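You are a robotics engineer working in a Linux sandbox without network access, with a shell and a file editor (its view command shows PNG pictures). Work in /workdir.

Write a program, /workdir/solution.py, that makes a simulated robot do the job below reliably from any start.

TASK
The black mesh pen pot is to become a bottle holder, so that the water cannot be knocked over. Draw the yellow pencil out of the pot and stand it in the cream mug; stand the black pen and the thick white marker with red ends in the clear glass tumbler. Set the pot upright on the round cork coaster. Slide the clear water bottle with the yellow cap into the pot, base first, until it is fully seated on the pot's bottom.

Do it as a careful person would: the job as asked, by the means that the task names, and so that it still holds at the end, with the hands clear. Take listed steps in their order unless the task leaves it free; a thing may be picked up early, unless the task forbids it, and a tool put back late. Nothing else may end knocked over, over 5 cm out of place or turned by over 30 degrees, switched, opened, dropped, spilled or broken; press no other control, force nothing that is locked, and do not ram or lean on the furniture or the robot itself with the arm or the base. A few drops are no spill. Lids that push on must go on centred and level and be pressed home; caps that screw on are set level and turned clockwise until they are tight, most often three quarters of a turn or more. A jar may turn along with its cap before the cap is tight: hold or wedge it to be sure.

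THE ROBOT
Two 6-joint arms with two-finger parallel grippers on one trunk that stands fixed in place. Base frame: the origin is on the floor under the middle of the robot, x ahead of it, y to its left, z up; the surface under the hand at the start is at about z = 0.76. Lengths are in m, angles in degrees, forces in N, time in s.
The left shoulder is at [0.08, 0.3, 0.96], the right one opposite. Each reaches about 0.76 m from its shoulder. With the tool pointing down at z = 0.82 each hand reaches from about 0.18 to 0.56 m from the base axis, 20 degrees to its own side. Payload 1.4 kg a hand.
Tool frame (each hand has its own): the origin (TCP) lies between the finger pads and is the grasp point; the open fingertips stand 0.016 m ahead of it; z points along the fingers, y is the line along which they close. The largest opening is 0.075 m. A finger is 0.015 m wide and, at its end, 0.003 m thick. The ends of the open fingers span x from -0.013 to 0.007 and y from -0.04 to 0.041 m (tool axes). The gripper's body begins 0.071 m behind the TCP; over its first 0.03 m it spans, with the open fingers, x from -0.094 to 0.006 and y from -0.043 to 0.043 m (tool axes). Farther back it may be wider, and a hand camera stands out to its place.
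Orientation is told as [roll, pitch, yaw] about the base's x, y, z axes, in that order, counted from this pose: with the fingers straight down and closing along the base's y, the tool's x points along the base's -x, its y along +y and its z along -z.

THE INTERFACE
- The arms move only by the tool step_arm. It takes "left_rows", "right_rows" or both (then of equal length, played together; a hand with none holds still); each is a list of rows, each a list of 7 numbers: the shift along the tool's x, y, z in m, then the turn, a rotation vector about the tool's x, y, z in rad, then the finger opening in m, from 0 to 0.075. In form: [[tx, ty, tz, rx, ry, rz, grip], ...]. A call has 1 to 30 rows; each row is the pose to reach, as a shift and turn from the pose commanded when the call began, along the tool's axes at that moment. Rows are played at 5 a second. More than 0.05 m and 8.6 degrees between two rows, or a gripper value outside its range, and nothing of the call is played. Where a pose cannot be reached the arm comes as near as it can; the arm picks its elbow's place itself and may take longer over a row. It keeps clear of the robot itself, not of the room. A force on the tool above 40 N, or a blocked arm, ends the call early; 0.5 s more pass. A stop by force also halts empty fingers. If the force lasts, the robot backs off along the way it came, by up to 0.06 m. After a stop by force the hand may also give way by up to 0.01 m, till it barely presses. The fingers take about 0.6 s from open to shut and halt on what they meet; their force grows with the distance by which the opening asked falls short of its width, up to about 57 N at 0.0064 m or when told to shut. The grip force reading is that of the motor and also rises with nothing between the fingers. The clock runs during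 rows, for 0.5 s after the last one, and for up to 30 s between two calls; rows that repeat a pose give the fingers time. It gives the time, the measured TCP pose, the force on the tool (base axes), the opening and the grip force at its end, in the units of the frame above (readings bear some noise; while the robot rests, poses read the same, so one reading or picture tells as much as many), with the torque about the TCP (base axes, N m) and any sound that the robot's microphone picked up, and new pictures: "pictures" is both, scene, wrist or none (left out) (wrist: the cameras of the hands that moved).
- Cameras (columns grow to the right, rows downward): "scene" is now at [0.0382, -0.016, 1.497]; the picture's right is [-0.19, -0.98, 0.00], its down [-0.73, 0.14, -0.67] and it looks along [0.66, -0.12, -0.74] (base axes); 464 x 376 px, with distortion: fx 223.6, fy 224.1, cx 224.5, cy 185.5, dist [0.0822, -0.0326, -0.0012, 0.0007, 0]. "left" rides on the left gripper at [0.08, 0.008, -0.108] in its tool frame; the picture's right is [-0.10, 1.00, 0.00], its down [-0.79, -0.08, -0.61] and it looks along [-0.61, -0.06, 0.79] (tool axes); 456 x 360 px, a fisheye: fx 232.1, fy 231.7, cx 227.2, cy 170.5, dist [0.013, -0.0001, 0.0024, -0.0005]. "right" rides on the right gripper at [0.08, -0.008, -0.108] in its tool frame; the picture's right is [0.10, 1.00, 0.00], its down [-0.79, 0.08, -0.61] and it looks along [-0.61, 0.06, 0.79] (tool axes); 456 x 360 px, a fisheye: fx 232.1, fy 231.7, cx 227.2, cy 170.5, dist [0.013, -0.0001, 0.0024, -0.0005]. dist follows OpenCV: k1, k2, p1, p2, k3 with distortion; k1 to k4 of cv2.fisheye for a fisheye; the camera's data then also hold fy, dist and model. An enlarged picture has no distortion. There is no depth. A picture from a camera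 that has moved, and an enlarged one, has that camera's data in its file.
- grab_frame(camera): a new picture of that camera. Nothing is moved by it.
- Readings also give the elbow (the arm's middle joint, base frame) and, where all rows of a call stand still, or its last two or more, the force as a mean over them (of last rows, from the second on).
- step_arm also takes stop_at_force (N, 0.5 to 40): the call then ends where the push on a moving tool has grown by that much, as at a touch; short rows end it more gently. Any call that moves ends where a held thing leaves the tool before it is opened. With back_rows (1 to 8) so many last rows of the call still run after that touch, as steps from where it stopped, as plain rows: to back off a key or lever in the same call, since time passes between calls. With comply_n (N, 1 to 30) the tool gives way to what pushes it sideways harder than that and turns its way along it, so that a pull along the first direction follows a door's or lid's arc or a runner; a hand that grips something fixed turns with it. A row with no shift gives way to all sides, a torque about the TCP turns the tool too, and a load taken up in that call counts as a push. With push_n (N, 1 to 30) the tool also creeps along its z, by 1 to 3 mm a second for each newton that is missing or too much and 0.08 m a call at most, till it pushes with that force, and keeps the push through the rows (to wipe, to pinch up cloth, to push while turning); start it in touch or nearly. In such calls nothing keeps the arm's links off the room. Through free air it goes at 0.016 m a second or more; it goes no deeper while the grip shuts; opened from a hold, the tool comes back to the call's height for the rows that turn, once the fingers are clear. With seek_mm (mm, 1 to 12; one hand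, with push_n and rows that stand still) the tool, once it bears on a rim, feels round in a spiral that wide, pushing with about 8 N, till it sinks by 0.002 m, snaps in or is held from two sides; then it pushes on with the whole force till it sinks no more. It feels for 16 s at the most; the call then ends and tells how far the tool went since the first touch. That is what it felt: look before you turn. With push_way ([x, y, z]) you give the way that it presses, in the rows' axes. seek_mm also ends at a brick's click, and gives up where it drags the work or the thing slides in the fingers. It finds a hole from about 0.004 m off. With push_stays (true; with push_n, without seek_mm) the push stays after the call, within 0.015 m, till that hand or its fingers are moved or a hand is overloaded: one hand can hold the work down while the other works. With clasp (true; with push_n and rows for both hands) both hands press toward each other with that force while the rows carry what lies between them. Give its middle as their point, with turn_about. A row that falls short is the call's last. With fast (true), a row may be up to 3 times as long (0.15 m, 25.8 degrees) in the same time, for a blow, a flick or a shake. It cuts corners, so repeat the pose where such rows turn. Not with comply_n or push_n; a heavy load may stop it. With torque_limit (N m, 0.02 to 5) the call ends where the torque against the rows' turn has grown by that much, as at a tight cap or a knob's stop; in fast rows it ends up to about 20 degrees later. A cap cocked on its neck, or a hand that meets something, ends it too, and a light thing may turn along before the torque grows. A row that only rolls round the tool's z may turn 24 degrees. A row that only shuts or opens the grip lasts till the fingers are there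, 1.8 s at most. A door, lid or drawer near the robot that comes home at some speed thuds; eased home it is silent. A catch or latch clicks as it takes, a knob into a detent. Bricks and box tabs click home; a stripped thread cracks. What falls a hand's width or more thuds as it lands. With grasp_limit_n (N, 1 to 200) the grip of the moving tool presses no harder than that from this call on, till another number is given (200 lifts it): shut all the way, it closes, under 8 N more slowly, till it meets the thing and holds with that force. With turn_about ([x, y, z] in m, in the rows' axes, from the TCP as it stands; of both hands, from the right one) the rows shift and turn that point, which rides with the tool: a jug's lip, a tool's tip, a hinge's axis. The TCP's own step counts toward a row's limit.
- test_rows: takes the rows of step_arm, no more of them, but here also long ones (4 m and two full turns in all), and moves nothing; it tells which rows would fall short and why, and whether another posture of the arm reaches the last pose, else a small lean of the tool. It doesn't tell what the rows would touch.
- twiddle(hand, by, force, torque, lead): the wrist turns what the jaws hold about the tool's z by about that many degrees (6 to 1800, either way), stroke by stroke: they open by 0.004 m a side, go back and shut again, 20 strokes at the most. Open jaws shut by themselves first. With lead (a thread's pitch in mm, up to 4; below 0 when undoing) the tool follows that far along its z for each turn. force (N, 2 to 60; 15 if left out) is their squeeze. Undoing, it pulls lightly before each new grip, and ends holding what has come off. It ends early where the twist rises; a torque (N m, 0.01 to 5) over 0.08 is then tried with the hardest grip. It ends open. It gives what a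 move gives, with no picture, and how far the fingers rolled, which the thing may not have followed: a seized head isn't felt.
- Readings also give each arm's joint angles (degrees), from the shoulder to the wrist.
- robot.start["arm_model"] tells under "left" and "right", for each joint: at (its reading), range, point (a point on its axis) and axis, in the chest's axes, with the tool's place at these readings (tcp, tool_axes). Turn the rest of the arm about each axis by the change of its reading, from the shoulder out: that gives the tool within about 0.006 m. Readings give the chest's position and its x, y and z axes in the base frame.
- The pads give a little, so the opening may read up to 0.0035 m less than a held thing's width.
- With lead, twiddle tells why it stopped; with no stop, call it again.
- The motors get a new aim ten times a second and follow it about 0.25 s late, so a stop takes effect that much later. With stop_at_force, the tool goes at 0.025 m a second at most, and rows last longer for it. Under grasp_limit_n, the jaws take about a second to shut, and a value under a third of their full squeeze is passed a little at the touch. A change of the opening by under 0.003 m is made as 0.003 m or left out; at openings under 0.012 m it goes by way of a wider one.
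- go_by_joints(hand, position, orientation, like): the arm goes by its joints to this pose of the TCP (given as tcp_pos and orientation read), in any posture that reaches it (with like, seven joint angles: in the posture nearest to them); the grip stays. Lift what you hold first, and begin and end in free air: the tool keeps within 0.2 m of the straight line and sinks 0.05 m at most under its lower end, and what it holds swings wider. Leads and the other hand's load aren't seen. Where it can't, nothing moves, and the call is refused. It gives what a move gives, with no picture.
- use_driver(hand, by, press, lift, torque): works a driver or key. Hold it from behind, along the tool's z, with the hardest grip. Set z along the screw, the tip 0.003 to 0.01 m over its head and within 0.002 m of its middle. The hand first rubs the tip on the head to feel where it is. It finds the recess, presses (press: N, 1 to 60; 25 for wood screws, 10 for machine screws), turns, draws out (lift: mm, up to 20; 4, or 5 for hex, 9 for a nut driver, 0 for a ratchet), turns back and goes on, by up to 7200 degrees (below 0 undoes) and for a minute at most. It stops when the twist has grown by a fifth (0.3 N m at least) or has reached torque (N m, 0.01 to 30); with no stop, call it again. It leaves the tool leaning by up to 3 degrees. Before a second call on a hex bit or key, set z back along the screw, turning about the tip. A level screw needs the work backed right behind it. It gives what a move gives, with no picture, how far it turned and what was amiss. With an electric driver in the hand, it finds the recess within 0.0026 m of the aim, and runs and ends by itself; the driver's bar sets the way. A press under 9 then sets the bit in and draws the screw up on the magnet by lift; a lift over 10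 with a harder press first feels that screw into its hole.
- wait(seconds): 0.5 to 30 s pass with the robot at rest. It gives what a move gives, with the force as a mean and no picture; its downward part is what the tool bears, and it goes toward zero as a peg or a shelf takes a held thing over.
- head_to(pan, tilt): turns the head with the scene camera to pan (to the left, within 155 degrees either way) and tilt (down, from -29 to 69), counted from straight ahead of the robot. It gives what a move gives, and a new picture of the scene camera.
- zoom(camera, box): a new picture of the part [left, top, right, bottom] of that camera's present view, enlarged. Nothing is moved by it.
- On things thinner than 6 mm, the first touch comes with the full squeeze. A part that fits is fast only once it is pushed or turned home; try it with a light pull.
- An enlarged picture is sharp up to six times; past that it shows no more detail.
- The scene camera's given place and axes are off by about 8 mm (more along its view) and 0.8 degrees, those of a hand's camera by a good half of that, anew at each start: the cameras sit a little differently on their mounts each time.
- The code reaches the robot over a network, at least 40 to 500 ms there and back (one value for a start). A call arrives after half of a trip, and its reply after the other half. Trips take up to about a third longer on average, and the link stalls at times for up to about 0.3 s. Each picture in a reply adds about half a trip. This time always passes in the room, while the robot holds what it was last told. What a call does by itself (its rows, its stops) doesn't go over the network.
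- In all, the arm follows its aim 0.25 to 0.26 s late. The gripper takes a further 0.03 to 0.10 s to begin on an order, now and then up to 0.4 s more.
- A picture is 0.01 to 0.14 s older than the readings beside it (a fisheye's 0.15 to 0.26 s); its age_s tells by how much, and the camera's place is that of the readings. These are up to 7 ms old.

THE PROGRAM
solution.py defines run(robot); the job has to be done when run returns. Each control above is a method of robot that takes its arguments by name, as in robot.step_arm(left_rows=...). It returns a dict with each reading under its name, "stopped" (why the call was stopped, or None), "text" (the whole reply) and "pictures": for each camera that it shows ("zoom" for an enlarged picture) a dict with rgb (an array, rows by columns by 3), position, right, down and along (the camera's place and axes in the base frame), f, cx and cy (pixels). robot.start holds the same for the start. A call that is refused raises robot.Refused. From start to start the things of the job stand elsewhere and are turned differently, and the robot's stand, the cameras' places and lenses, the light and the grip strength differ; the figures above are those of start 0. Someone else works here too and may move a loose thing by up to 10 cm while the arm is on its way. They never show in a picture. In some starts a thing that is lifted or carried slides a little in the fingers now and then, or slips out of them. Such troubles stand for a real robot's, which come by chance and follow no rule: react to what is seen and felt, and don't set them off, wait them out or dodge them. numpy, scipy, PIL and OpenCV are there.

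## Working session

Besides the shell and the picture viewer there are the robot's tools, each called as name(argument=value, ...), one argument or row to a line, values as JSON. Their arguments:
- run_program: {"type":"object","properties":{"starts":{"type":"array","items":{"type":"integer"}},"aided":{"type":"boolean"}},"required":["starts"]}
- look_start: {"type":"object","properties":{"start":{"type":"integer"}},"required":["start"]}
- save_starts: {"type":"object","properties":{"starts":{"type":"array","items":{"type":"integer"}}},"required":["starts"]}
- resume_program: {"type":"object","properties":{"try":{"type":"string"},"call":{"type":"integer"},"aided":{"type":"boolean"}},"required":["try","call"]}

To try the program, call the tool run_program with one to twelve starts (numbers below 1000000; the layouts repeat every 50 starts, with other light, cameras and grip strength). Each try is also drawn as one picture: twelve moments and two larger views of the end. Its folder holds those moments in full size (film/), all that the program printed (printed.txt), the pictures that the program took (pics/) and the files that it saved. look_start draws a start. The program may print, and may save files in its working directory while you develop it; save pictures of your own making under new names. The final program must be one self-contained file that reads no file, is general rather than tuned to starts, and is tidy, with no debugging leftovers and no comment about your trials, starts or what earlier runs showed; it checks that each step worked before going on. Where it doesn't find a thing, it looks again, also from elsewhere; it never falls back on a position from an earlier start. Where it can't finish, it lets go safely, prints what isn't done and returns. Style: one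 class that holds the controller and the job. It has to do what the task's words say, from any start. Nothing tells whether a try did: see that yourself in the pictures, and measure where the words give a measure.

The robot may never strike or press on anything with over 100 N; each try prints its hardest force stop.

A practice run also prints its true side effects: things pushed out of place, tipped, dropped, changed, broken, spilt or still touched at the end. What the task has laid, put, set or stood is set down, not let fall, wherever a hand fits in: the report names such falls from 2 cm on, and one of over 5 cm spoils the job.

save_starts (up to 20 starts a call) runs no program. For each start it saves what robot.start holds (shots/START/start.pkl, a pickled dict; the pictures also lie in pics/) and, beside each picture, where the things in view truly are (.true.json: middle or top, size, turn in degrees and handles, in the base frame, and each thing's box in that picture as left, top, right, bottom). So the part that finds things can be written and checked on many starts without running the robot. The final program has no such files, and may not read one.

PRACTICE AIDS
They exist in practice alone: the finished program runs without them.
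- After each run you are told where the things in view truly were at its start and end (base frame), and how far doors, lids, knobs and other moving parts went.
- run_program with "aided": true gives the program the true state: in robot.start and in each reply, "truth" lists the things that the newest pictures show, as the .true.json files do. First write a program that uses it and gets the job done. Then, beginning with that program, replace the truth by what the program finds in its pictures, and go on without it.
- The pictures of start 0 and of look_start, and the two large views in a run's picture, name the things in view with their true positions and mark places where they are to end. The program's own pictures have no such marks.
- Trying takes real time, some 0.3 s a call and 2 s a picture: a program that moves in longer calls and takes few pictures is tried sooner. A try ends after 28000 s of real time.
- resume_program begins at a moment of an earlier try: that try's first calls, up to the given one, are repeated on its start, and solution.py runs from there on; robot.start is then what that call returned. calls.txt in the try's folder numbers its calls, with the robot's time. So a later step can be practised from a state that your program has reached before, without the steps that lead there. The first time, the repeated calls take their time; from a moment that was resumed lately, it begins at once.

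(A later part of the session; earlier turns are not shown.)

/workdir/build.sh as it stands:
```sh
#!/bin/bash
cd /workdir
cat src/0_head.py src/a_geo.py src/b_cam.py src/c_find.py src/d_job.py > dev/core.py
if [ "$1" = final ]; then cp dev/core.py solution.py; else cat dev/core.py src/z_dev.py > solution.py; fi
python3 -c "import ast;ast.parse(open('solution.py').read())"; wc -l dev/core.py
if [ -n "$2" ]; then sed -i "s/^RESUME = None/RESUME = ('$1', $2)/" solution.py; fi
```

```bash
cd /workdir && grep -E 'PICK|STOCK|MISS|SET|PRINT|LIFT' runs/030_start57/dev.txt | cut -c1-120; echo; for r in runs/030*; do echo $r $(grep -c MISS $r/dev.txt) $(grep -c 'PICK' $r/dev.txt) $(grep 'held' $r/dev.txt | awk '{print $4, $6}' | tr '\n' ' '); done
```

```text
[37 40/146s] STOCK [{'pencil': 'mug'}, {'pen': 'tumbler', 'marker': 'tumbler'}, {'pot': 'coaster'}, {'bottle': 'pot'}]
[37 40/161s] PICK pencil left
[55 80/230s] LIFTED gap 0.0065
[196 247/722s] SET DOWN
[208 252/756s] STOCK [{'pen': 'tumbler', 'marker': 'tumbler'}, {'pot': 'coaster'}, {'bottle': 'pot'}]
[208 252/772s] PICK marker right
[228 302/846s] LIFTED gap 0.0161
[235 307/871s]   MISS pot
[260 344/947s] SET DOWN
[272 351/988s] STOCK [{'pen': 'tumbler'}, {'pot': 'coaster'}, {'bottle': 'pot'}]
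[272 351/994s] PICK pen left
[291 386/1055s] LIFTED gap 0.009
[341 449/1201s] SET DOWN
[353 455/1229s] STOCK [{'pot': 'coaster'}, {'bottle': 'pot'}]
[353 455/1229s] PICK pot right
[365 482/1259s] LIFTED gap 0.0071
[391 519/1325s] SET DOWN
[403 525/1352s] STOCK [{'bottle': 'pot'}]
[403 525/1352s] PICK bottle right
[417 552/1388s] LIFTED gap 0.0301
PRINT Setback: no free way for the left arm.
[450 601/1525s] SET DOWN
[462 607/1549s] STOCK []
PRINT The job is done.

runs/030_start33 0 5 pencil 3.04 pencil 2.17 marker 1.77 marker 1.35 pen 2.53 pen 2.57 pot 1.53 pot 1.47 bottle 1.22 bottle 1.52
runs/030_start50 0 5 pencil 3.39 pencil 1.79 marker 2.14 marker 2.06 pen 2.74 pen 2.47 pot 1.51 pot 1.49 bottle 1.08 bottle 1.60
runs/030_start51 4 5 pencil 3.05 pencil 2.00 marker 2.20 marker 2.17 pen 1.47 pen 2.04 pen 1.63 pen 1.59 pot 1.74 pot 1.70 bottle 1.18 bottle 1.55
runs/030_start52 0 5 pencil 3.64 pencil 1.84 pen 2.65 pen 2.48 marker 2.05 marker 1.93 pot 1.77 pot 1.78 bottle 0.97 bottle 1.51
runs/030_start53 0 5 pencil 3.50 pencil 2.20 marker 1.91 marker 2.09 pen 2.79 pen 2.14 pot 1.53 pot 1.51 bottle 1.83 bottle 1.40
runs/030_start54 1 5 pencil 3.32 pencil 2.74 marker 1.78 marker 1.96 pen 2.71 pen 2.60 pot 1.62 pot 1.81 pot 1.67 bottle 1.78 bottle 1.58
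runs/030_start55 0 5 pencil 3.68 pencil 2.12 marker 2.13 marker 2.08 pen 2.37 pen 2.38 pot 1.77 pot 1.73 bottle 1.65 bottle 1.55
runs/030_start56 2 5 pencil 3.46 pencil 2.24 pen 2.33 pen 2.48 marker 2.21 marker 2.05 pot 1.78 pot 1.76 bottle 1.17 bottle 1.41
runs/030_start57 1 5 pencil 3.21 pencil 1.91 pencil 2.76 pencil 2.99 pencil 1.91 pencil 2.73 pencil 3.00 pencil 1.93 pencil 2.77 pencil 2.94 pencil 1.72 pencil 2.72 pencil 2.92 pencil 1.51 marker 1.93 marker 1.74 pen 2.30 pen 1.99 pen 1.38 pen 1.68 pot 1.66 pot 1.68 bottle 1.00 bottle 1.55
runs/030_start58 0 5 pencil 3.56 pencil 2.05 marker 1.93 marker 1.84 pen 2.58 pen 2.49 pot 1.81 pot 1.74 bottle 1.82 bottle 1.74
runs/030_start71 5 5 pencil 3.02 pencil 1.66 pen 2.51 pen 2.38 marker 2.04 marker 2.04 pot 1.48 pot 1.47 bottle 0.96 bottle 1.54
runs/030_start77 0 5 pencil 3.41 pencil 2.20 marker 2.33 marker 2.25 pen 2.53 pen 2.73 pot 1.67 pot 1.69 bottle 1.85 bottle 1.56
```

```bash
cd /workdir && ./build.sh && wc -l solution.py && sed -n '/LIFTED/,/SET DOWN/p' runs/030_start57/dev.txt | head -90 | cut -c1-220
```

```text
1532 dev/core.py
1637 solution.py
[55 80/230s] LIFTED gap 0.0065
[56 81/233s]  plan place ('left', 'mug') [470.7 298.8 913.3] az 12 dip 36
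[57 84/239s]   settle [ 0.5 -0.3 -2.  -0.1  0.3  0.1] lead [0. 0. 0. 0. 0. 0.]
[58 84/242s]   learn left True [ 0.2 -0.3  0.4 -0.1 -0.  -0.1]
[60 84/247s]   learn right True [ 0.2  0.5  0.   0.1 -0.1 -0. ]
[62 84/252s]   stand mug [498.  324.5   0. ] tilt 0 q 1.38 3 8649
[62 84/253s]   held pencil q 3.21 change [ 1.6 -0.8 -1.7  0.2  1.5 -0.2] [484.8 310.8 119.9] tilt 6
[62 84/253s]      centre [478.8 303.3 205.4] true [481. 306. 205.] z [0.879, 1.051]
[62 84/253s]  plan place ('left', 'mug') [469.9 299.7 913.1] az 12 dip 34
[64 88/261s]   settle [ 0.1 -0.7 -1.2 -0.2 -0.2 -0.2] lead [-0.2  0.8  1.5  0.3 -0.4  0. ]
[73 104/295s]   lower [ 0.1  0.2 -0.5 -0.3 -0.1  0.2] lead [-1.5  0.5  1.1  0.1 -0.1  0.2]
[74 104/297s]   learn left True [-0.3  0.2 -0.   0.1 -0.1 -0. ]
[78 104/308s]   stand mug [500.1 327.    0. ] tilt 0 q 0.93 3 8649
[78 104/308s]   held pencil q 1.91 change [-48.7  -1.3  41.9   0.5 -25.8  -0.4] [549.2 320.4  41.1] tilt 33
[78 104/308s]      centre [504.4 308.8 113.6] true [481. 309. 110.] z [0.784, 0.956]
[79 110/318s]  plan place ('left', 'mug') [472.2 301.7 919.6] az 12 dip 60
[80 113/323s]   settle [-0.4 -0.5 -2.1  0.   0.1  0.1] lead [-0.7  0.2  0.5  0.  -0.1  0.1]
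[81 113/327s]   learn left True [ 0.3  0.3 -0.2 -0.2  0.1  0. ]
[85 113/335s]   stand mug [497.6 325.7   0. ] tilt 0 q 1.40 3 8649
[85 113/335s]   held pencil q 2.76 change [ 49.5   0.4 -43.9  -0.1  26.1   0.1] [424.3 314.1 134. ] tilt 21
[85 113/335s]      centre [454.7 306.6 214.1] true [459. 309. 212.] z [0.89, 1.053]
[85 113/336s]  plan place ('left', 'mug') [471.  301.  912.6] az 5 dip 34
[86 118/342s]   settle [ 0.8  0.1 -0.7 -0.1  0.2  0.2] lead [-0.4  0.1  0.3  0.  -0.   0. ]
[87 118/346s]   learn left True [-0.   0.6  0.1  0.1  0.   0.2]
[91 118/354s]   stand mug [496.4 323.7   0. ] tilt 0 q 1.61 3 8649
[91 118/354s]   held pencil q 2.99 change [-2.1  0.  -0.8  0.   0.3 -0. ] [487.7 315.9 123.4] tilt 8
[91 118/354s]      centre [480.  307.4 208.7] true [483. 310. 206.] z [0.88, 1.052]
[91 118/354s]  plan place ('left', 'mug') [468.5 299.2 910.4] az 5 dip 34
[92 120/358s]   settle [ 0.4 -0.1 -1.5 -0.   0.4 -0.1] lead [-0.4  0.1  0.3  0.  -0.   0. ]
[100 135/389s]   lower [ 0.5  0.7 -0.4  0.1  0.2 -0.1] lead [-0.9 -0.1  1.2  0.1 -0.2  0.2]
[101 135/393s]   learn left True [-0.3 -0.1 -0.3  0.  -0.  -0. ]
[105 135/402s]   stand mug [498.7 325.2   0. ] tilt 0 q 1.32 3 8649
[105 135/402s]   held pencil q 1.91 change [-49.6   0.2  37.2  -0.4 -24.6   0.4] [544.4 312.3  44. ] tilt 31
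[105 135/402s]      centre [501.2 303.8 117.9] true [481. 308. 107.] z [0.781, 0.953]
[106 141/411s]  plan place ('left', 'mug') [468.2 301.8 911.6] az 10 dip 59
[107 144/417s]   settle [-1.  -0.9 -1.  -0.   0.  -0.3] lead [-0.5 -0.1  0.6  0.  -0.1  0.1]
[108 144/420s]   learn left True [ 0.3 -0.6  0.1 -0.1  0.  -0.2]
[112 144/430s]   stand mug [497.9 324.8   0. ] tilt 0 q 1.42 3 8649
[112 144/430s]   held pencil q 2.73 change [ 51.3  -0.2 -36.3   0.2  23.9  -0.3] [424.5 312.  125.9] tilt 19
[112 144/430s]      centre [451.5 304.7 207.2] true [456. 307. 205.] z [0.882, 1.047]
[112 144/430s]  plan place ('left', 'mug') [471.9 300.5 912.5] az 5 dip 35
[113 148/437s]   settle [-0.1 -0.4 -0.8 -0.2  0.3  0.1] lead [-0.2 -0.   0.3  0.  -0.   0.1]
[114 148/440s]   learn left True [-0.   1.2  0.1  0.  -0.   0.3]
[118 148/453s]   stand mug [498.3 324.4   0. ] tilt 0 q 1.32 3 8649
[118 148/454s]   held pencil q 3.00 change [-2.1  0.  -1.6 -0.   0.6 -0.1] [486.3 314.2 123.8] tilt 7
[118 148/454s]      centre [479.2 306.2 209.2] true [483. 309. 206.] z [0.88, 1.052]
[118 148/454s]  plan place ('left', 'mug') [471.  300.1 909.7] az 5 dip 34
[119 151/458s]   settle [-0.   0.1  0.8  0.   0.1 -0. ] lead [-0.2 -0.   0.3  0.  -0.   0.1]
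[128 166/491s]   lower [ 0.2  0.   0.5 -0.  -0.3 -0.1] lead [-0.1  0.5  0.8  0.2  0.   0.3]
[129 166/494s]   learn left True [-0.  -0.6 -0.2  0.  -0.1 -0.2]
[133 166/504s]   stand mug [498.2 325.3   0. ] tilt 0 q 1.36 3 8649
[133 166/504s]   held pencil q 1.93 change [-43.   -0.5  36.5   0.4 -21.    0.2] [547.6 311.   40.4] tilt 27
[133 166/504s]      centre [508.6 303.8 116.7] true [488. 308. 108.] z [0.782, 0.953]
[134 172/514s]  plan place ('left', 'mug') [465.  300.7 912.3] az 10 dip 55
[135 175/520s]   settle [-0.5 -0.8 -2.4 -0.2  0.  -0.2] lead [-0.1  0.3  0.4  0.1  0.   0.1]
[136 175/525s]   learn left True [-0.1  1.   0.2 -0.1  0.1  0.2]
[140 175/534s]   stand mug [496.5 325.2   0. ] tilt 0 q 1.51 3 8649
[140 175/535s]   held pencil q 2.77 change [ 45.6   0.5 -35.   -0.1  20.6   0.2] [429.3 313.7 122.9] tilt 16
[140 175/535s]      centre [451.6 306.  205.6] true [456. 308. 204.] z [0.88, 1.048]
[140 175/535s]  plan place ('left', 'mug') [470.4 300.5 912.7] az 5 dip 35
[141 179/542s]   settle [ 0.  -1.1 -1.3 -0.3  0.5  0.1] lead [-0.   0.1  0.2  0.   0.   0.1]
[142 179/545s]   learn left True [ 0.4 -0.5  0.1  0.  -0.  -0.1]
[146 179/556s]   stand mug [498.1 324.4   0. ] tilt 0 q 1.40 3 8649
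[146 179/557s]   held pencil q 2.94 change [-2.   0.2 -1.  -0.   0.3  0.1] [485.5 312.4 122.9] tilt 7
[146 179/557s]      centre [478.2 304.1 208.2] true [482. 307. 206.] z [0.88, 1.052]
[146 179/558s]  plan place ('left', 'mug') [470.9 299.9 910.4] az 5 dip 34
[147 182/561s]   settle [ 0.4  0.9  0.1 -0.1  0.4 -0.2] lead [-0.   0.1  0.2  0.   0.   0.1]
[156 198/594s]   lower [-0.3 -0.2 -0.  -0.   0.1 -0.3] lead [-0.6 -0.2  0.5  0.1 -0.1  0.1]
[157 198/596s]   learn left True [-0.3 -1.  -0.5  0.1 -0.1 -0. ]
[161 198/606s]   stand mug [498.2 325.7   0. ] tilt 0 q 1.11 3 8649
[161 198/606s]   held pencil q 1.72 change [-47.7   0.3  24.    0.1 -22.1   0.4] [533.8 305.9  50. ] tilt 28
[161 198/606s]      centre [493.7 297.9 125.6] true [482. 302. 107.] z [0.781, 0.953]
[162 204/616s]  plan place ('left', 'mug') [471.2 302.5 900.5] az 10 dip 56
[163 207/621s]   settle [-0.6 -2.1 -2.4  0.1 -0.1 -0.4] lead [-0.3 -0.1  0.2  0.  -0.1  0. ]
[164 207/623s]   learn left True [ 0.3 -0.   0.1 -0.1  0.1 -0.2]
[168 207/632s]   stand mug [498.2 325.3   0. ] tilt 0 q 1.37 3 8649
[168 207/632s]   held pencil q 2.72 change [ 47.3  -0.6 -25.7   0.2  22.1  -0.2] [433.6 312.1 115.1] tilt 17
[168 207/632s]      centre [457.9 304.7 197.3] true [461. 308. 192.] z [0.868, 1.035]
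[168 207/633s]  plan place ('left', 'mug') [472.3 301.1 909.2] az 5 dip 34
[169 211/639s]   settle [ 0.3 -0.2 -0.4 -0.3  0.1  0.1] lead [-0.2 -0.   0.1  0.  -0.   0. ]
[170 211/642s]   learn left True [-0.2  0.5  0.2  0.  -0.1  0.1]
[174 211/650s]   stand mug [498.2 324.9   0. ] tilt 0 q 1.38 3 8649
[174 211/651s]   held pencil q 2.92 change [-0.1  0.2  1.2  0.   0.1  0. ] [488.6 314.7 121.2] tilt 8
[174 211/651s]      centre [480.3 306.6 206.4] true [484. 309. 203.] z [0.877, 1.049]
[174 211/651s]  plan place ('left', 'mug') [471.1 300.5 909.8] az 5 dip 34
[175 214/654s]   settle [ 1.1  0.2 -1.5 -0.   0.1 -0.1] lead [-0.2 -0.   0.1  0.  -0.   0. ]
[183 228/679s]   lower [-0.7  0.2 -0.1 -0.1 -0.2 -0. ] lead [-0.2 -0.2  0.9  0.2 -0.3  0.2]
[184 228/682s]   learn left True [ 0.1  0.1 -0.3  0.1  0.  -0.1]
[188 228/691s]   stand mug [497.8 325.7   0. ] tilt 0 q 1.44 3 8649
[188 228/691s]   held pencil q 1.51 change [-39.1   0.8  20.5  -0.4 -16.5   0.3] [522.  313.7  45.4] tilt 23
```

```bash
cd /workdir && cat src/0_head.py && cat src/d_job.py
```

```text
from types import SimpleNamespace as Record

import cv2
import numpy as np
from scipy.spatial.transform import Rotation

TABLE = 0.76
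UP = np.array([0.0, 0.0, 1.0])
SIDES = {'left': 1, 'right': -1}
OTHER = {'left': 'right', 'right': 'left'}
JOINTS = [0, 1, 3, 4, 5, 6]     # the readings that belong to joints that move
OPEN = 0.075

# Edges of a finger as its hand's camera sees them (tool frame, y counted from the finger's inner face).
FINGER_BACK = np.array([[7, 2.93, 14.5], [7, 4.9, 4], [7, 6.77, -8], [7, 10.93, -20], [7, 16.1, -32],
                        [7, 20.95, -44]]) / 1000
FINGER_SLANT = np.array([[-6, 0.32, 15], [-20, 0.88, 1], [-35, 2.14, -14], [-50, 3.32, -29]]) / 1000
FINGER_TIP = np.array([[7, 0.5, 14.6], [7, 2.5, 14.6]]) / 1000
# A finger in slices: z and thickness in mm, and spheres across it.
FINGER_SLICES = [(14.5, 3, 3), (9, 4, 4), (3, 5, 5), (-4, 6.5, 5), (-12, 8.5, 5), (-22, 12, 5), (-34, 17, 4),
                 (-48, 23, 4), (-58, 27, 3)]
PARTNER_MIDDLES = np.array([[-0.01, 0.0, -0.07], [-0.06, 0.0, -0.2]])    # of spheres that hold the other hand
HAND_WEIGHT, HAND_MIDDLE = 8.0, np.array([[-0.04, 0.0, -0.11]])

# How far each joint trails its aim (rad): per N m of load, and by friction.
GIVE = 1 / np.array([80, 80, 80, 10, 10, 10])
DRAG = np.radians([0.14, 0.42, 0.28, 0.18, 0.15, 0.14])

# How far an arm's faults may go (m, rad), in the order of fault_effects: what only holds near one posture,
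# joint offsets, give per N m, the shoulder's place and lean, the tool's twist, the links' lengths.
FAULT_SPREAD = np.r_[[0.0008] * 3, [0.002] * 3,
                     np.radians([0.3, 0.3, 0.6, 2.2, 1.5, 2.0]), np.radians([0, 0.1, 0.15, 1.2, 1.2, 1.2]),
                     [0.010, 0.004, 0.003], np.radians([0.5, 0.5, 0]), np.radians([0.3] * 3), [0.008] * 2]
SCENE_SPREAD = np.array([0.005] * 3 + [0.01] * 3)
# Poses of the left hand (x, y, z, azimuth, dip) that show its camera the table; the right hand mirrors them.
CALIBRATION_POSES = [(0.40, 0.32, 1.06, 0, 72), (0.42, 0.14, 1.08, -5, 45), (0.55, 0.26, 1.08, -25, 38),
                     (0.30, 0.36, 1.08, 5, 60)]
# Places from which the left hand watches the things: the usual one, and those to look again from.
POSTS = np.array([(0.32, 0.32, 1.09), (0.46, 0.36, 1.09), (0.38, 0.19, 1.11)])
# Where a held thing is aimed, one try after the other, from where its holder is seen.
ASIDE = 0.0045 * np.array([(0, 0, 0), (0, 0, 0), (1, 0, 0), (0, -1, 0), (-1, 0, 0), (0, 1, 0)])
MOST_ROUNDS = 16


class BottleHolderJob:
    """Controls the robot and does the job."""

    def __init__(self, robot):
        self.robot = robot
        self.arms = {}
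        for index, hand in enumerate(SIDES):
            self.arms[hand] = Record(
                chain=make_chain(robot.start['arm_model'][hand], robot.start['chest position']),
                faults=6 + len(FAULT_SPREAD) * index + np.arange(len(FAULT_SPREAD)),
                opening=OPEN, lead=np.zeros(6), drag=np.zeros(6), load=0.0, mount=None, learnt_at=None,
                held=None, in_hand=None, origin=None, refuges=[])
        self.take_readings(robot.start)
        for arm in self.arms.values():
            arm.command = arm.reading
        # The scene camera's error and both arms' faults, as a Kalman filter knows them.
        self.belief = np.zeros(6 + 2 * len(FAULT_SPREAD))
        self.doubt = np.diag(np.r_[SCENE_SPREAD, FAULT_SPREAD, FAULT_SPREAD] ** 2)
        self.desk = self.scene = None
        self.things = {}    # name: frame, for what has been seen and is not in a hand
        self.failures = []  # the plans that went wrong
        self.chance = np.random.default_rng(0)
        self.calibrated = self.in_order = False     # in order: the hands are empty and all has just been seen

    # ------------------------------------------------------------ moving

    def take_readings(self, reply):
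        for hand, arm in self.arms.items():
            spin = Rotation.from_euler('xyz', reply[f'{hand}_orientation'], degrees=True).as_matrix()
            arm.reading = pose(reply[f'{hand}_tcp_pos'], spin @ aim(0, 90))
            arm.joints = np.radians(reply[f'{hand}_joint angles'])[JOINTS]
            arm.gap = reply[f'{hand}_finger_gap']

    def fault_effects(self, hand, joints):
        arm = self.arms[hand]
        return fault_effects(arm.chain, joints, arm.load)

    def tool(self, hand):
        """Where the tool truly is."""
        arm = self.arms[hand]
        return nudged(arm.reading, self.belief[arm.faults] @ self.fault_effects(hand, arm.joints))

    def solve(self, hand, tools):
        """For true tool poses: the readings and joint angles that go with them, and the reach to spare."""
        arm = self.arms[hand]
        joints, _ = inverse(arm.chain, tools)
        readings = nudged(tools, -self.belief[arm.faults] @ self.fault_effects(hand, joints))
        joints, miss = inverse(arm.chain, readings, joints)
        corners = forward(arm.chain, joints)[1][:, 1:4]
        slack = norm(np.diff(corners, axis=1)).sum(1) - norm(corners[:, 2] - corners[:, 0])
        return readings, joints, np.where(miss < 5e-4, slack - 0.006, -1)

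    def play(self, hand, commands, **options):
        """Sends poses as rows. A call that is stopped is a setback."""
        arm = self.arms[hand]
        for first in range(0, len(commands), 30):
            part = commands[first:first + 30]
            steps = np.linalg.inv(arm.command) @ part
            rows = np.c_[pos(steps), turn_of(axes_of(steps)), np.full(len(part), arm.opening)]
            reply = self.robot.step_arm(**{f'{hand}_rows': rows.tolist()}, **options)
            self.take_readings(reply)
            name, arm.command = arm.held, part[-1]
            if arm.gap < 0.001:
                arm.held, arm.load = None, 0.0
            if reply['stopped']:    # the command became the measured pose, and a loaded arm has sunk below that
                sag = trailing(arm.chain, arm.joints, arm.load, 0)
                sunk = (pos(arm.command) - pos(arm.reading))[2] / max(sag[2], 0.001) - 1
                arm.command = nudged(arm.reading, np.clip(sunk, 0, 1) * sag)
            if name and not arm.held:
                raise RuntimeError(f'the {name} slipped out of the fingers')
            if reply['stopped']:
                raise RuntimeError(f"the {hand} arm {reply['stopped']}")

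    def follow(self, hand, waypoints, pace=0.03, unload=False):
        """Goes through true tool poses on straight lines, about pace m a row; may leave its load at the last."""
        arm, stops = self.arms[hand], [self.tool(hand), *waypoints]
        tools = np.concatenate([stops[0][None]] + [ease(a, b, pace) for a, b in zip(stops, stops[1:])])
        readings, joints, _ = self.solve(hand, tools)
        drag = [arm.drag]
        for step in np.diff(joints, axis=0):
            drag.append(np.clip(drag[-1] + step / 0.002, -1, 1))
        arm.drag, commands = drag[-1], [arm.command]
        for goal in nudged(readings, arm.lead + trailing(arm.chain, joints, arm.load, np.array(drag)))[1:]:
            commands += [*glide(commands[-1], goal, max(1.5 * pace, 0.008), 8)]
        if unload:
            commands += [*glide(commands[-1], readings[-1], 0.012, 4)]
            arm.load = 0.0
        self.play(hand, np.array(commands[1:] + commands[-1:]))

    def lead_on(self, hand, goal, gains=(0.7, 0.7, 0.45, 0.7, 0.7, 0.7)):
        """Leads the command on by what the soft joints have left to go."""
        arm, most = self.arms[hand], np.repeat([0.025, 0.06], 3)
        arm.lead = np.clip(arm.lead + step_between(self.tool(hand), goal) * gains, -most, most)

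    def settle(self, hand, goal, tolerance=0.0012):
        for _ in range(4):
            if norm(step_between(self.tool(hand), goal) * [1, 1, 0.5, 0.15, 0.15, 0.15]) < tolerance:
                return
            self.lead_on(hand, goal)
            self.follow(hand, [goal], 0.01)

    def lower(self, hand, goal):
        """Brings the held thing straight down in short moves, the shorter while it is off its line.

        Tells whether it got there; it gives up where the thing comes to rest on the way.
        """
        arm, lead, stalls = self.arms[hand], self.arms[hand].lead, 0
        aimed = height = (pos(self.tool(hand)) - pos(goal))[2]
        while aimed > 0.001:
            off = norm((pos(self.tool(hand) @ arm.in_hand) - pos(goal @ arm.in_hand))[:2])
            aimed = max(aimed - np.interp(off, (0.001, 0.003), (0.012, 0.003)), height - 0.015, 0)
            self.follow(hand, [shifted(goal, aimed * UP)], 0.004)
            self.lead_on(hand, shifted(goal, aimed * UP))
            before, height = height, (pos(self.tool(hand)) - pos(goal))[2]
            stalls = stalls + 1 if height > max(aimed + 0.008, before - 0.002) else 0
            if stalls == 3:
                arm.lead = lead
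                return False
        return True

    def set_fingers(self, hand, opening, force=30):
        arm = self.arms[hand]
        arm.opening = opening
        self.play(hand, np.array([arm.command] * 3), grasp_limit_n=force)

    # ------------------------------------------------------------ planning

    def parts(self, hand):
        arm = self.arms[hand]
        return arm_parts(arm.chain, arm.joints, self.tool(hand), arm.gap)

    def gaps(self, hand, tools, opening, load=None, apart=()):
        """For tool poses: the gap to the table or the other hand, and to each thing; -1 where out of reach.

        load: spheres of a held thing in the tool frame, which may touch the table and the things in apart.
        """
        flat = tools.reshape(-1, 4, 4)
        _, joints, spare = self.solve(hand, flat)
        reachable = spare > 0
        gaps = np.full((len(flat), len(self.things) + 1), -1.0)
        if reachable.any():
            flat = flat[reachable]
            bare = loaded = np.concatenate(arm_parts(self.arms[hand].chain, joints[reachable], flat, opening), 1)
            if load is not None:
                held = np.concatenate([carry(flat, load[:, :3]), np.tile(load[:, 3:], (len(flat), 1, 1))], -1)
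                loaded = np.concatenate([bare, held], 1)
            lowest = bare if apart else loaded
            partner = carry(self.tool(OTHER[hand]), PARTNER_MIDDLES)
            room = np.minimum(lowest[..., 2] - TABLE, norm(lowest[..., None, :3] - partner).min(-1) - 0.1)
            gaps[reachable] = np.transpose(
                [(room - lowest[..., 3]).min(1)]
                + [thing_gap(KINDS[name], frame, bare if name in apart else loaded)
                   for name, frame in self.things.items()])
        return gaps.reshape(*tools.shape[:-2], -1)

    def crowding(self, gaps, room=0.012):
        """The cost of coming near things along a way (the last axis but one); pens yield to a nudge."""
        least, firm = gaps.min(-2), np.array([True] + [name not in PENS for name in self.things])
        allowed = np.r_[0.002, np.where(firm[1:], -0.0005, -0.004)]
        cost = (np.maximum(room - least, 0) / 0.004) ** 2
        cost += np.where(firm, 40, 15) * np.exp(-np.maximum(least, 0) / 0.003)
        return cost.sum(-1) + 1e3 * (least < allowed).any(-1) + 1e5 * (least.min(-1) < -0.5)

    def load_of(self, name, in_hand):
        spheres = thing_spheres(KINDS[name])
        return np.c_[carry(in_hand, spheres[:, :3]), spheres[:, 3]]

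    def route(self, hand, start, goal):
        """The cheapest of some ways between two poses, over and around the things."""
        arm = self.arms[hand]
        load = self.load_of(arm.held, arm.in_hand) if arm.held else None

        def raised(tool, level, back):
            inward = unit((arm.chain.points[0] - pos(tool)) * [1, 1, 0])
            return shifted(tool, max(level - pos(tool)[2], 0) * UP + back * inward)
        ways = [[goal]]
        middle = nudged(start, step_between(start, goal) / 2)
        for level, back in grid((0, 0.95, 0.99, 1.03, 1.07, 1.11), (0, 0.05, 0.11)):
            ways += [[raised(start, level, back), raised(goal, level, back), goal],
                     [raised(start, level, back), goal], [raised(goal, level, back), goal],
                     [raised(middle, level, back), goal], [raised(middle, level, -back), goal]]
        tracks = [np.concatenate([glide(a, b, 0.015, 6) for a, b in zip([start] + way, way)]) for way in ways]
        gaps = self.gaps(hand, np.concatenate([start[None]] + tracks), max(arm.gap, arm.opening), load)
        gaps = gaps[1:] + np.clip(0.004 - gaps[0], 0, 0.03) * (gaps[0] > -0.5)
        costs = [self.crowding(gap, 0.02) + self.crowding(gap[:, None], 0.03).clip(0, 60).sum() / 20 + 0.3 * len(gap)
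                 for gap in np.split(gaps, np.cumsum([len(track) for track in tracks])[:-1])]
        if min(costs) > 1e3:
            raise RuntimeError(f'no free way for the {hand} arm')
        return ways[int(np.argmin(costs))]

    def travel(self, hand, goal):
        arm = self.arms[hand]
        arm.lead = arm.lead / 2
        pace = (0.015 if arm.load > 2 else 0.02) if arm.held else 0.035
        self.follow(hand, self.route(hand, self.tool(hand), goal), pace)

    def strain(self, hand, name, tools):
        """The cost of holding a thing at tool poses: with the arm stretched, or far behind its command."""
        readings, joints, spare = self.solve(hand, tools)
        weight = KINDS[name].weight
        behind = norm(pos(readings) - pos(tools) + trailing(self.arms[hand].chain, joints, weight, 0)[:, :3])
        return (1e5 * (spare <= 0) + weight * (np.maximum(0.04 - spare, 0) / 0.015) ** 2
                + (np.maximum(behind - 0.044, 0) / 0.005) ** 2)

    def ways_round(self, hand, name, frames, grips):
        """Tool poses for each grip, turned round the axis of each frame, with their indices and awkwardness."""
        which, grip, spin = grid(range(len(frames)), range(len(grips)), range(0, 360, 8)).T
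        tools = frames[which] @ pose(np.zeros(3), turn(np.outer(np.radians(spin), UP))) @ grips[grip]
        outward = unit((pos(tools) - self.arms[hand].chain.points[0]) * [1, 1, 0])
        sideways = np.degrees(np.arcsin((axes_of(tools)[..., 2] * np.cross(UP, outward)).sum(-1)))
        widest = 80 if name == 'bottle' else 55     # a wrist that is bent sideways sags less
        keep = (np.abs(sideways) < widest) & ((axes_of(tools)[..., 2] * outward).sum(-1) > -0.1)
        return tools[keep], which[keep], grip[keep], (sideways[keep] / 25) ** 2

    def stand_off(self, tools):
        """The poses from which a thing is approached, and to which the hand withdraws."""
        return shifted(tools, 0.035 * (UP - axes_of(tools)[..., 2]))

    def approach_gaps(self, hand, tools, opening):
        step = pos(self.stand_off(tools)) - pos(tools)
        return self.gaps(hand, np.stack([shifted(tools, share * step) for share in (0, 0.15, 0.4, 1)], 1), opening)

    def opening_for(self, name):
        return width_of(name) + (0.013 if name in ('pen', 'marker') else 0.022)

    def depth_in(self, holder):
< truncated lines 271-554 >
...best = 1
        for holder in holders:
            fit = self.find_inside(name, holder, views)
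            if fit.quality + 0.35 * (holder == before) > best:
                best, self.things[name] = fit.quality + 0.35 * (holder == before), fit.frame
        return best > 1

    def find_anywhere(self, name, views):
        if name in PENS:
            return self.update_pen(name, views, [holder for holder in ('pot', GOALS[name]) if holder in self.things])
        return self.update_standing(name, views, grid(np.arange(0.28, 0.92, 0.0025), np.arange(-0.5, 0.55, 0.0025)))

    def take_stock(self):
        """With the hands out of the way, finds all things afresh; for those it misses it looks from elsewhere."""
        middle = np.array([0.55, 0.05, 0.82])
        for hand in SIDES:
            self.watch(hand, middle)
        views = [self.scene_mosaic()]
        views[0].pose = self.desk.view.pose
        hide(views[0], self.parts('left') + self.parts('right'), 1.0)
        missing = [name for name in STANDING if not self.find_anywhere(name, views) and name != 'stand'] + [*PENS]
        for index, post in enumerate(POSTS):
            for hand in SIDES:
                if index:
                    self.watch(hand, middle, post + self.chance.uniform(-1, 1, 3) * [0.03, 0.03, 0.01])
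                views += filter(None, [self.close_up(hand, middle + [0, 0.07, 0.03], 0.24)])
            missing = [name for name in missing if not self.find_anywhere(name, views)]
            if 'coaster' in missing and self.holder_of('pot'):
                missing.remove('coaster')
            if not missing:
                break
        for name in missing:
            self.things.pop(name, None)
        for name in ('coaster', 'pot', 'bottle'):
            if name in self.things and self.holder_of('pot'):
                self.update_standing(name, views, square(pos(self.things[name]), 0.015, 0.0025))
        for hand in SIDES if index else ():
            self.watch(hand, middle)

    def check_round(self, name, height, radius=0.14, more_views=()):
        """Looks closely at a thing and updates all near it. Gives the views, and whether the thing was found."""
        holder = self.holder_of(name) if name in PENS else name
        point = pos(self.things[name]) + height * UP
        views, found = [*self.look(point, radius), *more_views], {}
        for other in STANDING[1:]:
            if other in self.things and (other == holder or norm((pos(self.things[other]) - point)[:2]) < 0.16):
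                found[other] = self.update_standing(other, views, square(pos(self.things[other]), 0.115, 0.0025))
        for other in PENS:
            if holder and self.holder_of(other) == holder:
                found[other] = self.update_pen(other, views, [holder])
        return views, found[name]

    def has_risen(self, holder):
        """Whether a holder has come along with what is being drawn out of it."""
        stood, waist = self.things[holder], np.r_[length_of(holder) / 2 * UP, 1]
        views = self.unblocked(holder, self.look((stood @ waist)[:3]), stood)
        steps = np.random.default_rng(0).standard_normal((8000, 6)) * [0.012, 0.012, 0.025, 0.12, 0.12, 0]
        fit = best_fit(holder, views, lambda some: (nudged(stood, some), 0.5 * np.abs(some[:, 2])),
                       steps * np.repeat([0.2, 1], 4000)[:, None], 8)
        return fit.quality > 0.8 and ((fit.frame - stood) @ waist)[2] > 0.014

    # ------------------------------------------------------------ the job

    def line_up(self, plan):
        """Brings the open hand before a thing, following it if it was moved. Gives the plan that then holds."""
        name, hand = plan.name, plan.hand
        for attempt in range(6):
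            start = self.stand_off(plan.tool)
            self.travel(hand, start)
            self.settle(hand, start, 0.003)
            if not (self.check_round(name, 0.1)[1] or self.check_round(name, 0.1, 0.26)[1]):
                raise RuntimeError(f'the {name} is not where it was')
            plan = self.plan_grasp(hand, name, plan.grips, plan.extra, plan.tool, 10 + 60 * attempt)
            if plan.cost > 1e3:
                raise RuntimeError(f'there is no room to take the {name}')
            change = step_between(start, self.stand_off(plan.tool))
            if norm(change[:3]) < 0.015 and norm(change[3:]) < 0.3:
                return plan
        raise RuntimeError(f'the {name} does not stay in place')

    def pick(self, plan):
        name, hand, arm = plan.name, plan.hand, self.arms[plan.hand]
        self.watch(OTHER[hand], pos(self.things[name]) + 0.08 * UP)
        self.set_fingers(hand, self.opening_for(name))
        plan = self.line_up(plan)
        self.failures.append(plan)      # till it has worked
        start = self.stand_off(plan.tool)
        halfway = nudged(start, 0.4 * step_between(start, plan.tool))
        self.follow(hand, [start, halfway], 0.008)
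        self.settle(hand, halfway, 0.0015)
        self.follow(hand, [plan.tool], 0.006)
        self.settle(hand, plan.tool, 0.002)
        self.set_fingers(hand, 0.0)
        if abs(arm.gap - width_of(name)) > 0.004 + 0.07 * width_of(name):
            self.set_fingers(hand, self.opening_for(name))
            self.follow(hand, [start], 0.008)
            raise RuntimeError(f'the fingers missed the {name}')
        way_out, source = self.way_out(name), self.holder_of(name)
        arm.refuges = [holder for holder in (source, GOALS[name]) if holder in self.things]
        arm.origin = self.things.pop(name)
        arm.in_hand = np.linalg.inv(self.tool(hand)) @ arm.origin
        if name != 'pot':
            arm.in_hand[1, 3] -= (arm.in_hand @ [0, 0, pos(plan.grips[plan.grip])[2], 1])[1]
        arm.held, arm.load = name, KINDS[name].weight
        if source in HOLDERS:
            self.follow(hand, [shifted(plan.tool, 0.4 * way_out)], 0.008)
            if self.has_risen(source):
                self.follow(hand, [plan.tool], 0.006)
                self.set_down(hand, plan.tool)
                raise RuntimeError(f'the {source} came along with the {name}')
        self.follow(hand, [shifted(plan.tool, way_out)], 0.01)
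        self.settle(hand, shifted(plan.tool, way_out), 0.004)

    def plan_place(self, hand, holder):
        arm = self.arms[hand]
        tools, _, cost = self.placings(hand, arm.held, holder, np.linalg.inv(arm.in_hand)[None])
        if len(cost):
            change = step_between(self.tool(hand), shifted(tools, self.depth_in(holder) * UP))
            cost += 3 * norm(change[:, 3:]) + 30 * norm(change[:, :3])
        if cost.min(initial=1e5) > 1e3:
            raise RuntimeError(f'there is no room to set the {arm.held} down')
        return tools[cost.argmin()]

    def hover(self, hand, holder):
        """Lines the held thing up over its holder, following that if it was moved. Gives the pose to set it down."""
        name, rise, trusted = self.arms[hand].held, self.depth_in(holder) * UP, False
        goal = self.plan_place(hand, holder)
        for _ in range(6):
            above = shifted(goal, rise)
            self.travel(hand, above)
            self.settle(hand, above, 0.003)
            side = self.look_from_side(OTHER[hand], pos(self.things[holder]) + 0.13 * UP) if name == 'bottle' else []
            views, found = self.check_round(holder, 0.08 if name == 'pot' else 0.13, more_views=side)
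            if self.find_held(hand, views) and found and name == 'bottle':
                self.compare_with_pot(hand, views)
            if not (found or trusted):
                inward = unit((self.arms[hand].chain.points[0] - pos(above)) * [1, 1, 0])
                self.travel(hand, shifted(above, 0.09 * inward + 0.07 * (UP + [0, SIDES[hand], 0])))
                trusted = self.check_round(holder, 0.08, 0.24)[1]
                if not trusted:
                    raise RuntimeError(f'the {holder} is not where it was')
            if name == 'bottle' and not self.holder_of('pot'):
                raise RuntimeError('the pot has left the coaster')
            goal = self.plan_place(hand, holder)
            change = step_between(self.tool(hand), shifted(goal, rise))
            if norm(change[:3]) < 0.015 and norm(change[3:]) < 0.2:
                return goal
        raise RuntimeError(f'the {name} could not be lined up with the {holder}')

    def place(self, hand, holder):
        """Puts the held thing in or on its holder; where it catches on the rim, it tries again a little aside."""
        arm, name = self.arms[hand], self.arms[hand].held
        self.watch(OTHER[hand], pos(self.things[holder]) + 0.14 * UP)
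        for aside in ASIDE:
            goal = shifted(self.hover(hand, holder), aside)
            above = shifted(goal, self.depth_in(holder) * UP)
            self.follow(hand, [above], 0.006)
            self.settle(hand, above, 0.002)
            if self.lower(hand, shifted(goal, 0.012 * UP)):
                self.find_held(hand, self.check_round(holder, 0.07)[0])
                gap = self.way_to_floor(hand, holder)
                if norm(gap[:2]) < (0.03 if name in PENS else 0.012) and -0.04 < gap[2] < 0.005:
                    return self.set_down(hand, shifted(self.tool(hand), gap if name == 'pot' else gap * UP))
            self.follow(hand, [above], 0.007)
        raise RuntimeError(f'the {name} does not go into its place')

    def way_to_floor(self, hand, holder):
        """The shift from the foot of the held thing to the middle of a holder's floor."""
        return pos(self.things[holder]) + floor_of(holder) * UP - pos(self.tool(hand) @ self.arms[hand].in_hand)

    def set_down(self, hand, goal):
        """Lowers the held thing till its support bears it, and lets go."""
        arm, share = self.arms[hand], self.arms[hand].load / 4
        self.lower(hand, shifted(goal, 0.006 * UP))
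        height = 1.0
        for _ in range(8):
            before, height = height, pos(self.tool(hand))[2] - pos(goal)[2]
            if arm.load < 0.01 and (before - height < 0.001 or height < -0.003):
                break
            arm.load = max(arm.load - share, 0)
            self.follow(hand, [shifted(goal, (min(height, 0) - 0.002) * UP)], 0.003)
            self.lead_on(hand, goal, (0.6, 0.6, 0, 0, 0, 0))
        self.let_go(hand)

    def let_go(self, hand):
        """Takes all strain off the arm, opens the fingers and rises."""
        arm, name = self.arms[hand], self.arms[hand].held
        arm.lead, arm.drag, arm.load = np.zeros(6), np.zeros(6), 0.0
        self.play(hand, glide(arm.command, arm.reading, 0.004, 1))
        self.things[name], arm.held = self.tool(hand) @ arm.in_hand, None
        self.set_fingers(hand, self.opening_for(name))
        self.follow(hand, [shifted(self.tool(hand), 0.05 * UP)], 0.008)

    def put_aside(self, hand):
        """Sets the held thing down in one go: a bottle that is partly in the pot there, else on the table."""
        arm, tool = self.arms[hand], self.tool(hand)
        over = 'pot' in self.things and norm((pos(tool) - pos(self.things['pot']))[:2]) < radius_of('pot')
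        if arm.held == 'bottle' and over and self.way_to_floor(hand, 'pot')[2] > -0.078:
            goal = shifted(tool, self.way_to_floor(hand, 'pot') * UP)
            self.follow(hand, [goal], 0.008, unload=True)
        else:
            clear, goal = shifted(tool, 0.03 * UP), self.plan_place(hand, None)
            way = self.route(hand, clear, shifted(goal, self.depth_in(None) * UP))
            self.follow(hand, [clear, *way, shifted(goal, 0.01 * UP), goal], 0.03, unload=True)
        if (pos(self.tool(hand)) - pos(goal))[2] > 0.02:
            arm.load = KINDS[arm.held].weight
            if 'pot' in self.things:
                self.check_round('pot', 0.05, 0.2)
            raise RuntimeError(f'the {arm.held} does not come down')
        self.let_go(hand)

    def free_hands(self):
        """Stands a held pen in the next holder that is left to try; puts any other held thing aside."""
        for hand, arm in self.arms.items():
            if arm.held in PENS and arm.refuges:
                self.place(hand, arm.refuges.pop(0))
            elif arm.held:
                self.put_aside(hand)

    def is_done(self, name, holder):
        if self.holder_of(name) != holder or name != 'pot':
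            return self.holder_of(name) == holder
        inside = ['pot', 'bottle'] if self.holder_of('bottle') else ['pot']
        middle = np.mean([pos(self.things[other]) for other in inside], 0)
        return norm((middle - pos(self.things[holder]))[:2]) < (0.017 if 'bottle' in inside else 0.01)

    def undone(self):
        steps = [{name: holder for name, holder in step.items() if not self.is_done(name, holder)} for step in STEPS]
        return [step for step in steps if step]

    def do(self, step):
        """Moves one thing of a step to its place; a bottle in the pot first makes way."""
        missing = [name for name in (*step, *step.values()) if name not in self.things]
        step = {name: holder for name, holder in step.items() if name in self.things and holder in self.things}
        if not step:
            self.things = {}
            raise RuntimeError(f'the {missing[0]} was not found')
        if 'pot' in step and self.holder_of('bottle'):
            step = {'bottle': None}
        plan = min((self.plan_pick(name, holder) for name, holder in step.items()), key=lambda plan: plan.cost)
        if plan.cost > 1e3:
            raise RuntimeError(f'there is no way to move the {plan.name}')
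        self.pick(plan)
        if step[plan.name]:
            self.place(plan.hand, step[plan.name])
        else:
            self.put_aside(plan.hand)
        self.failures.pop()

    def attempt(self, action):
        """Tells whether an action went through, and says why if not."""
        try:
            action()
        except (RuntimeError, self.robot.Refused) as setback:
            print(f'Setback: {setback}.')
            return False
        return True

    def advance(self):
        """Does the next thing that is to be done, and looks at what came of it."""
        if not self.calibrated:
            self.calibrate()
        if not self.in_order:
            self.free_hands()
            self.take_stock()
        self.in_order = False
        if self.undone():
            self.do(self.undone()[0])
            self.take_stock()
        self.in_order = True

    def run(self):
        for _ in range(MOST_ROUNDS):
            if self.attempt(self.advance) and not self.undone():
                print('The job is done.')
                return
        if self.calibrated:
            any(self.attempt(self.free_hands) for _ in range(3))
            self.attempt(self.take_stock)
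        for step in self.undone():
            for name, holder in step.items():
                print(f'Not done: the {name} is not in its place at the {holder}.')


def run(robot):
    BottleHolderJob(robot).run()
```

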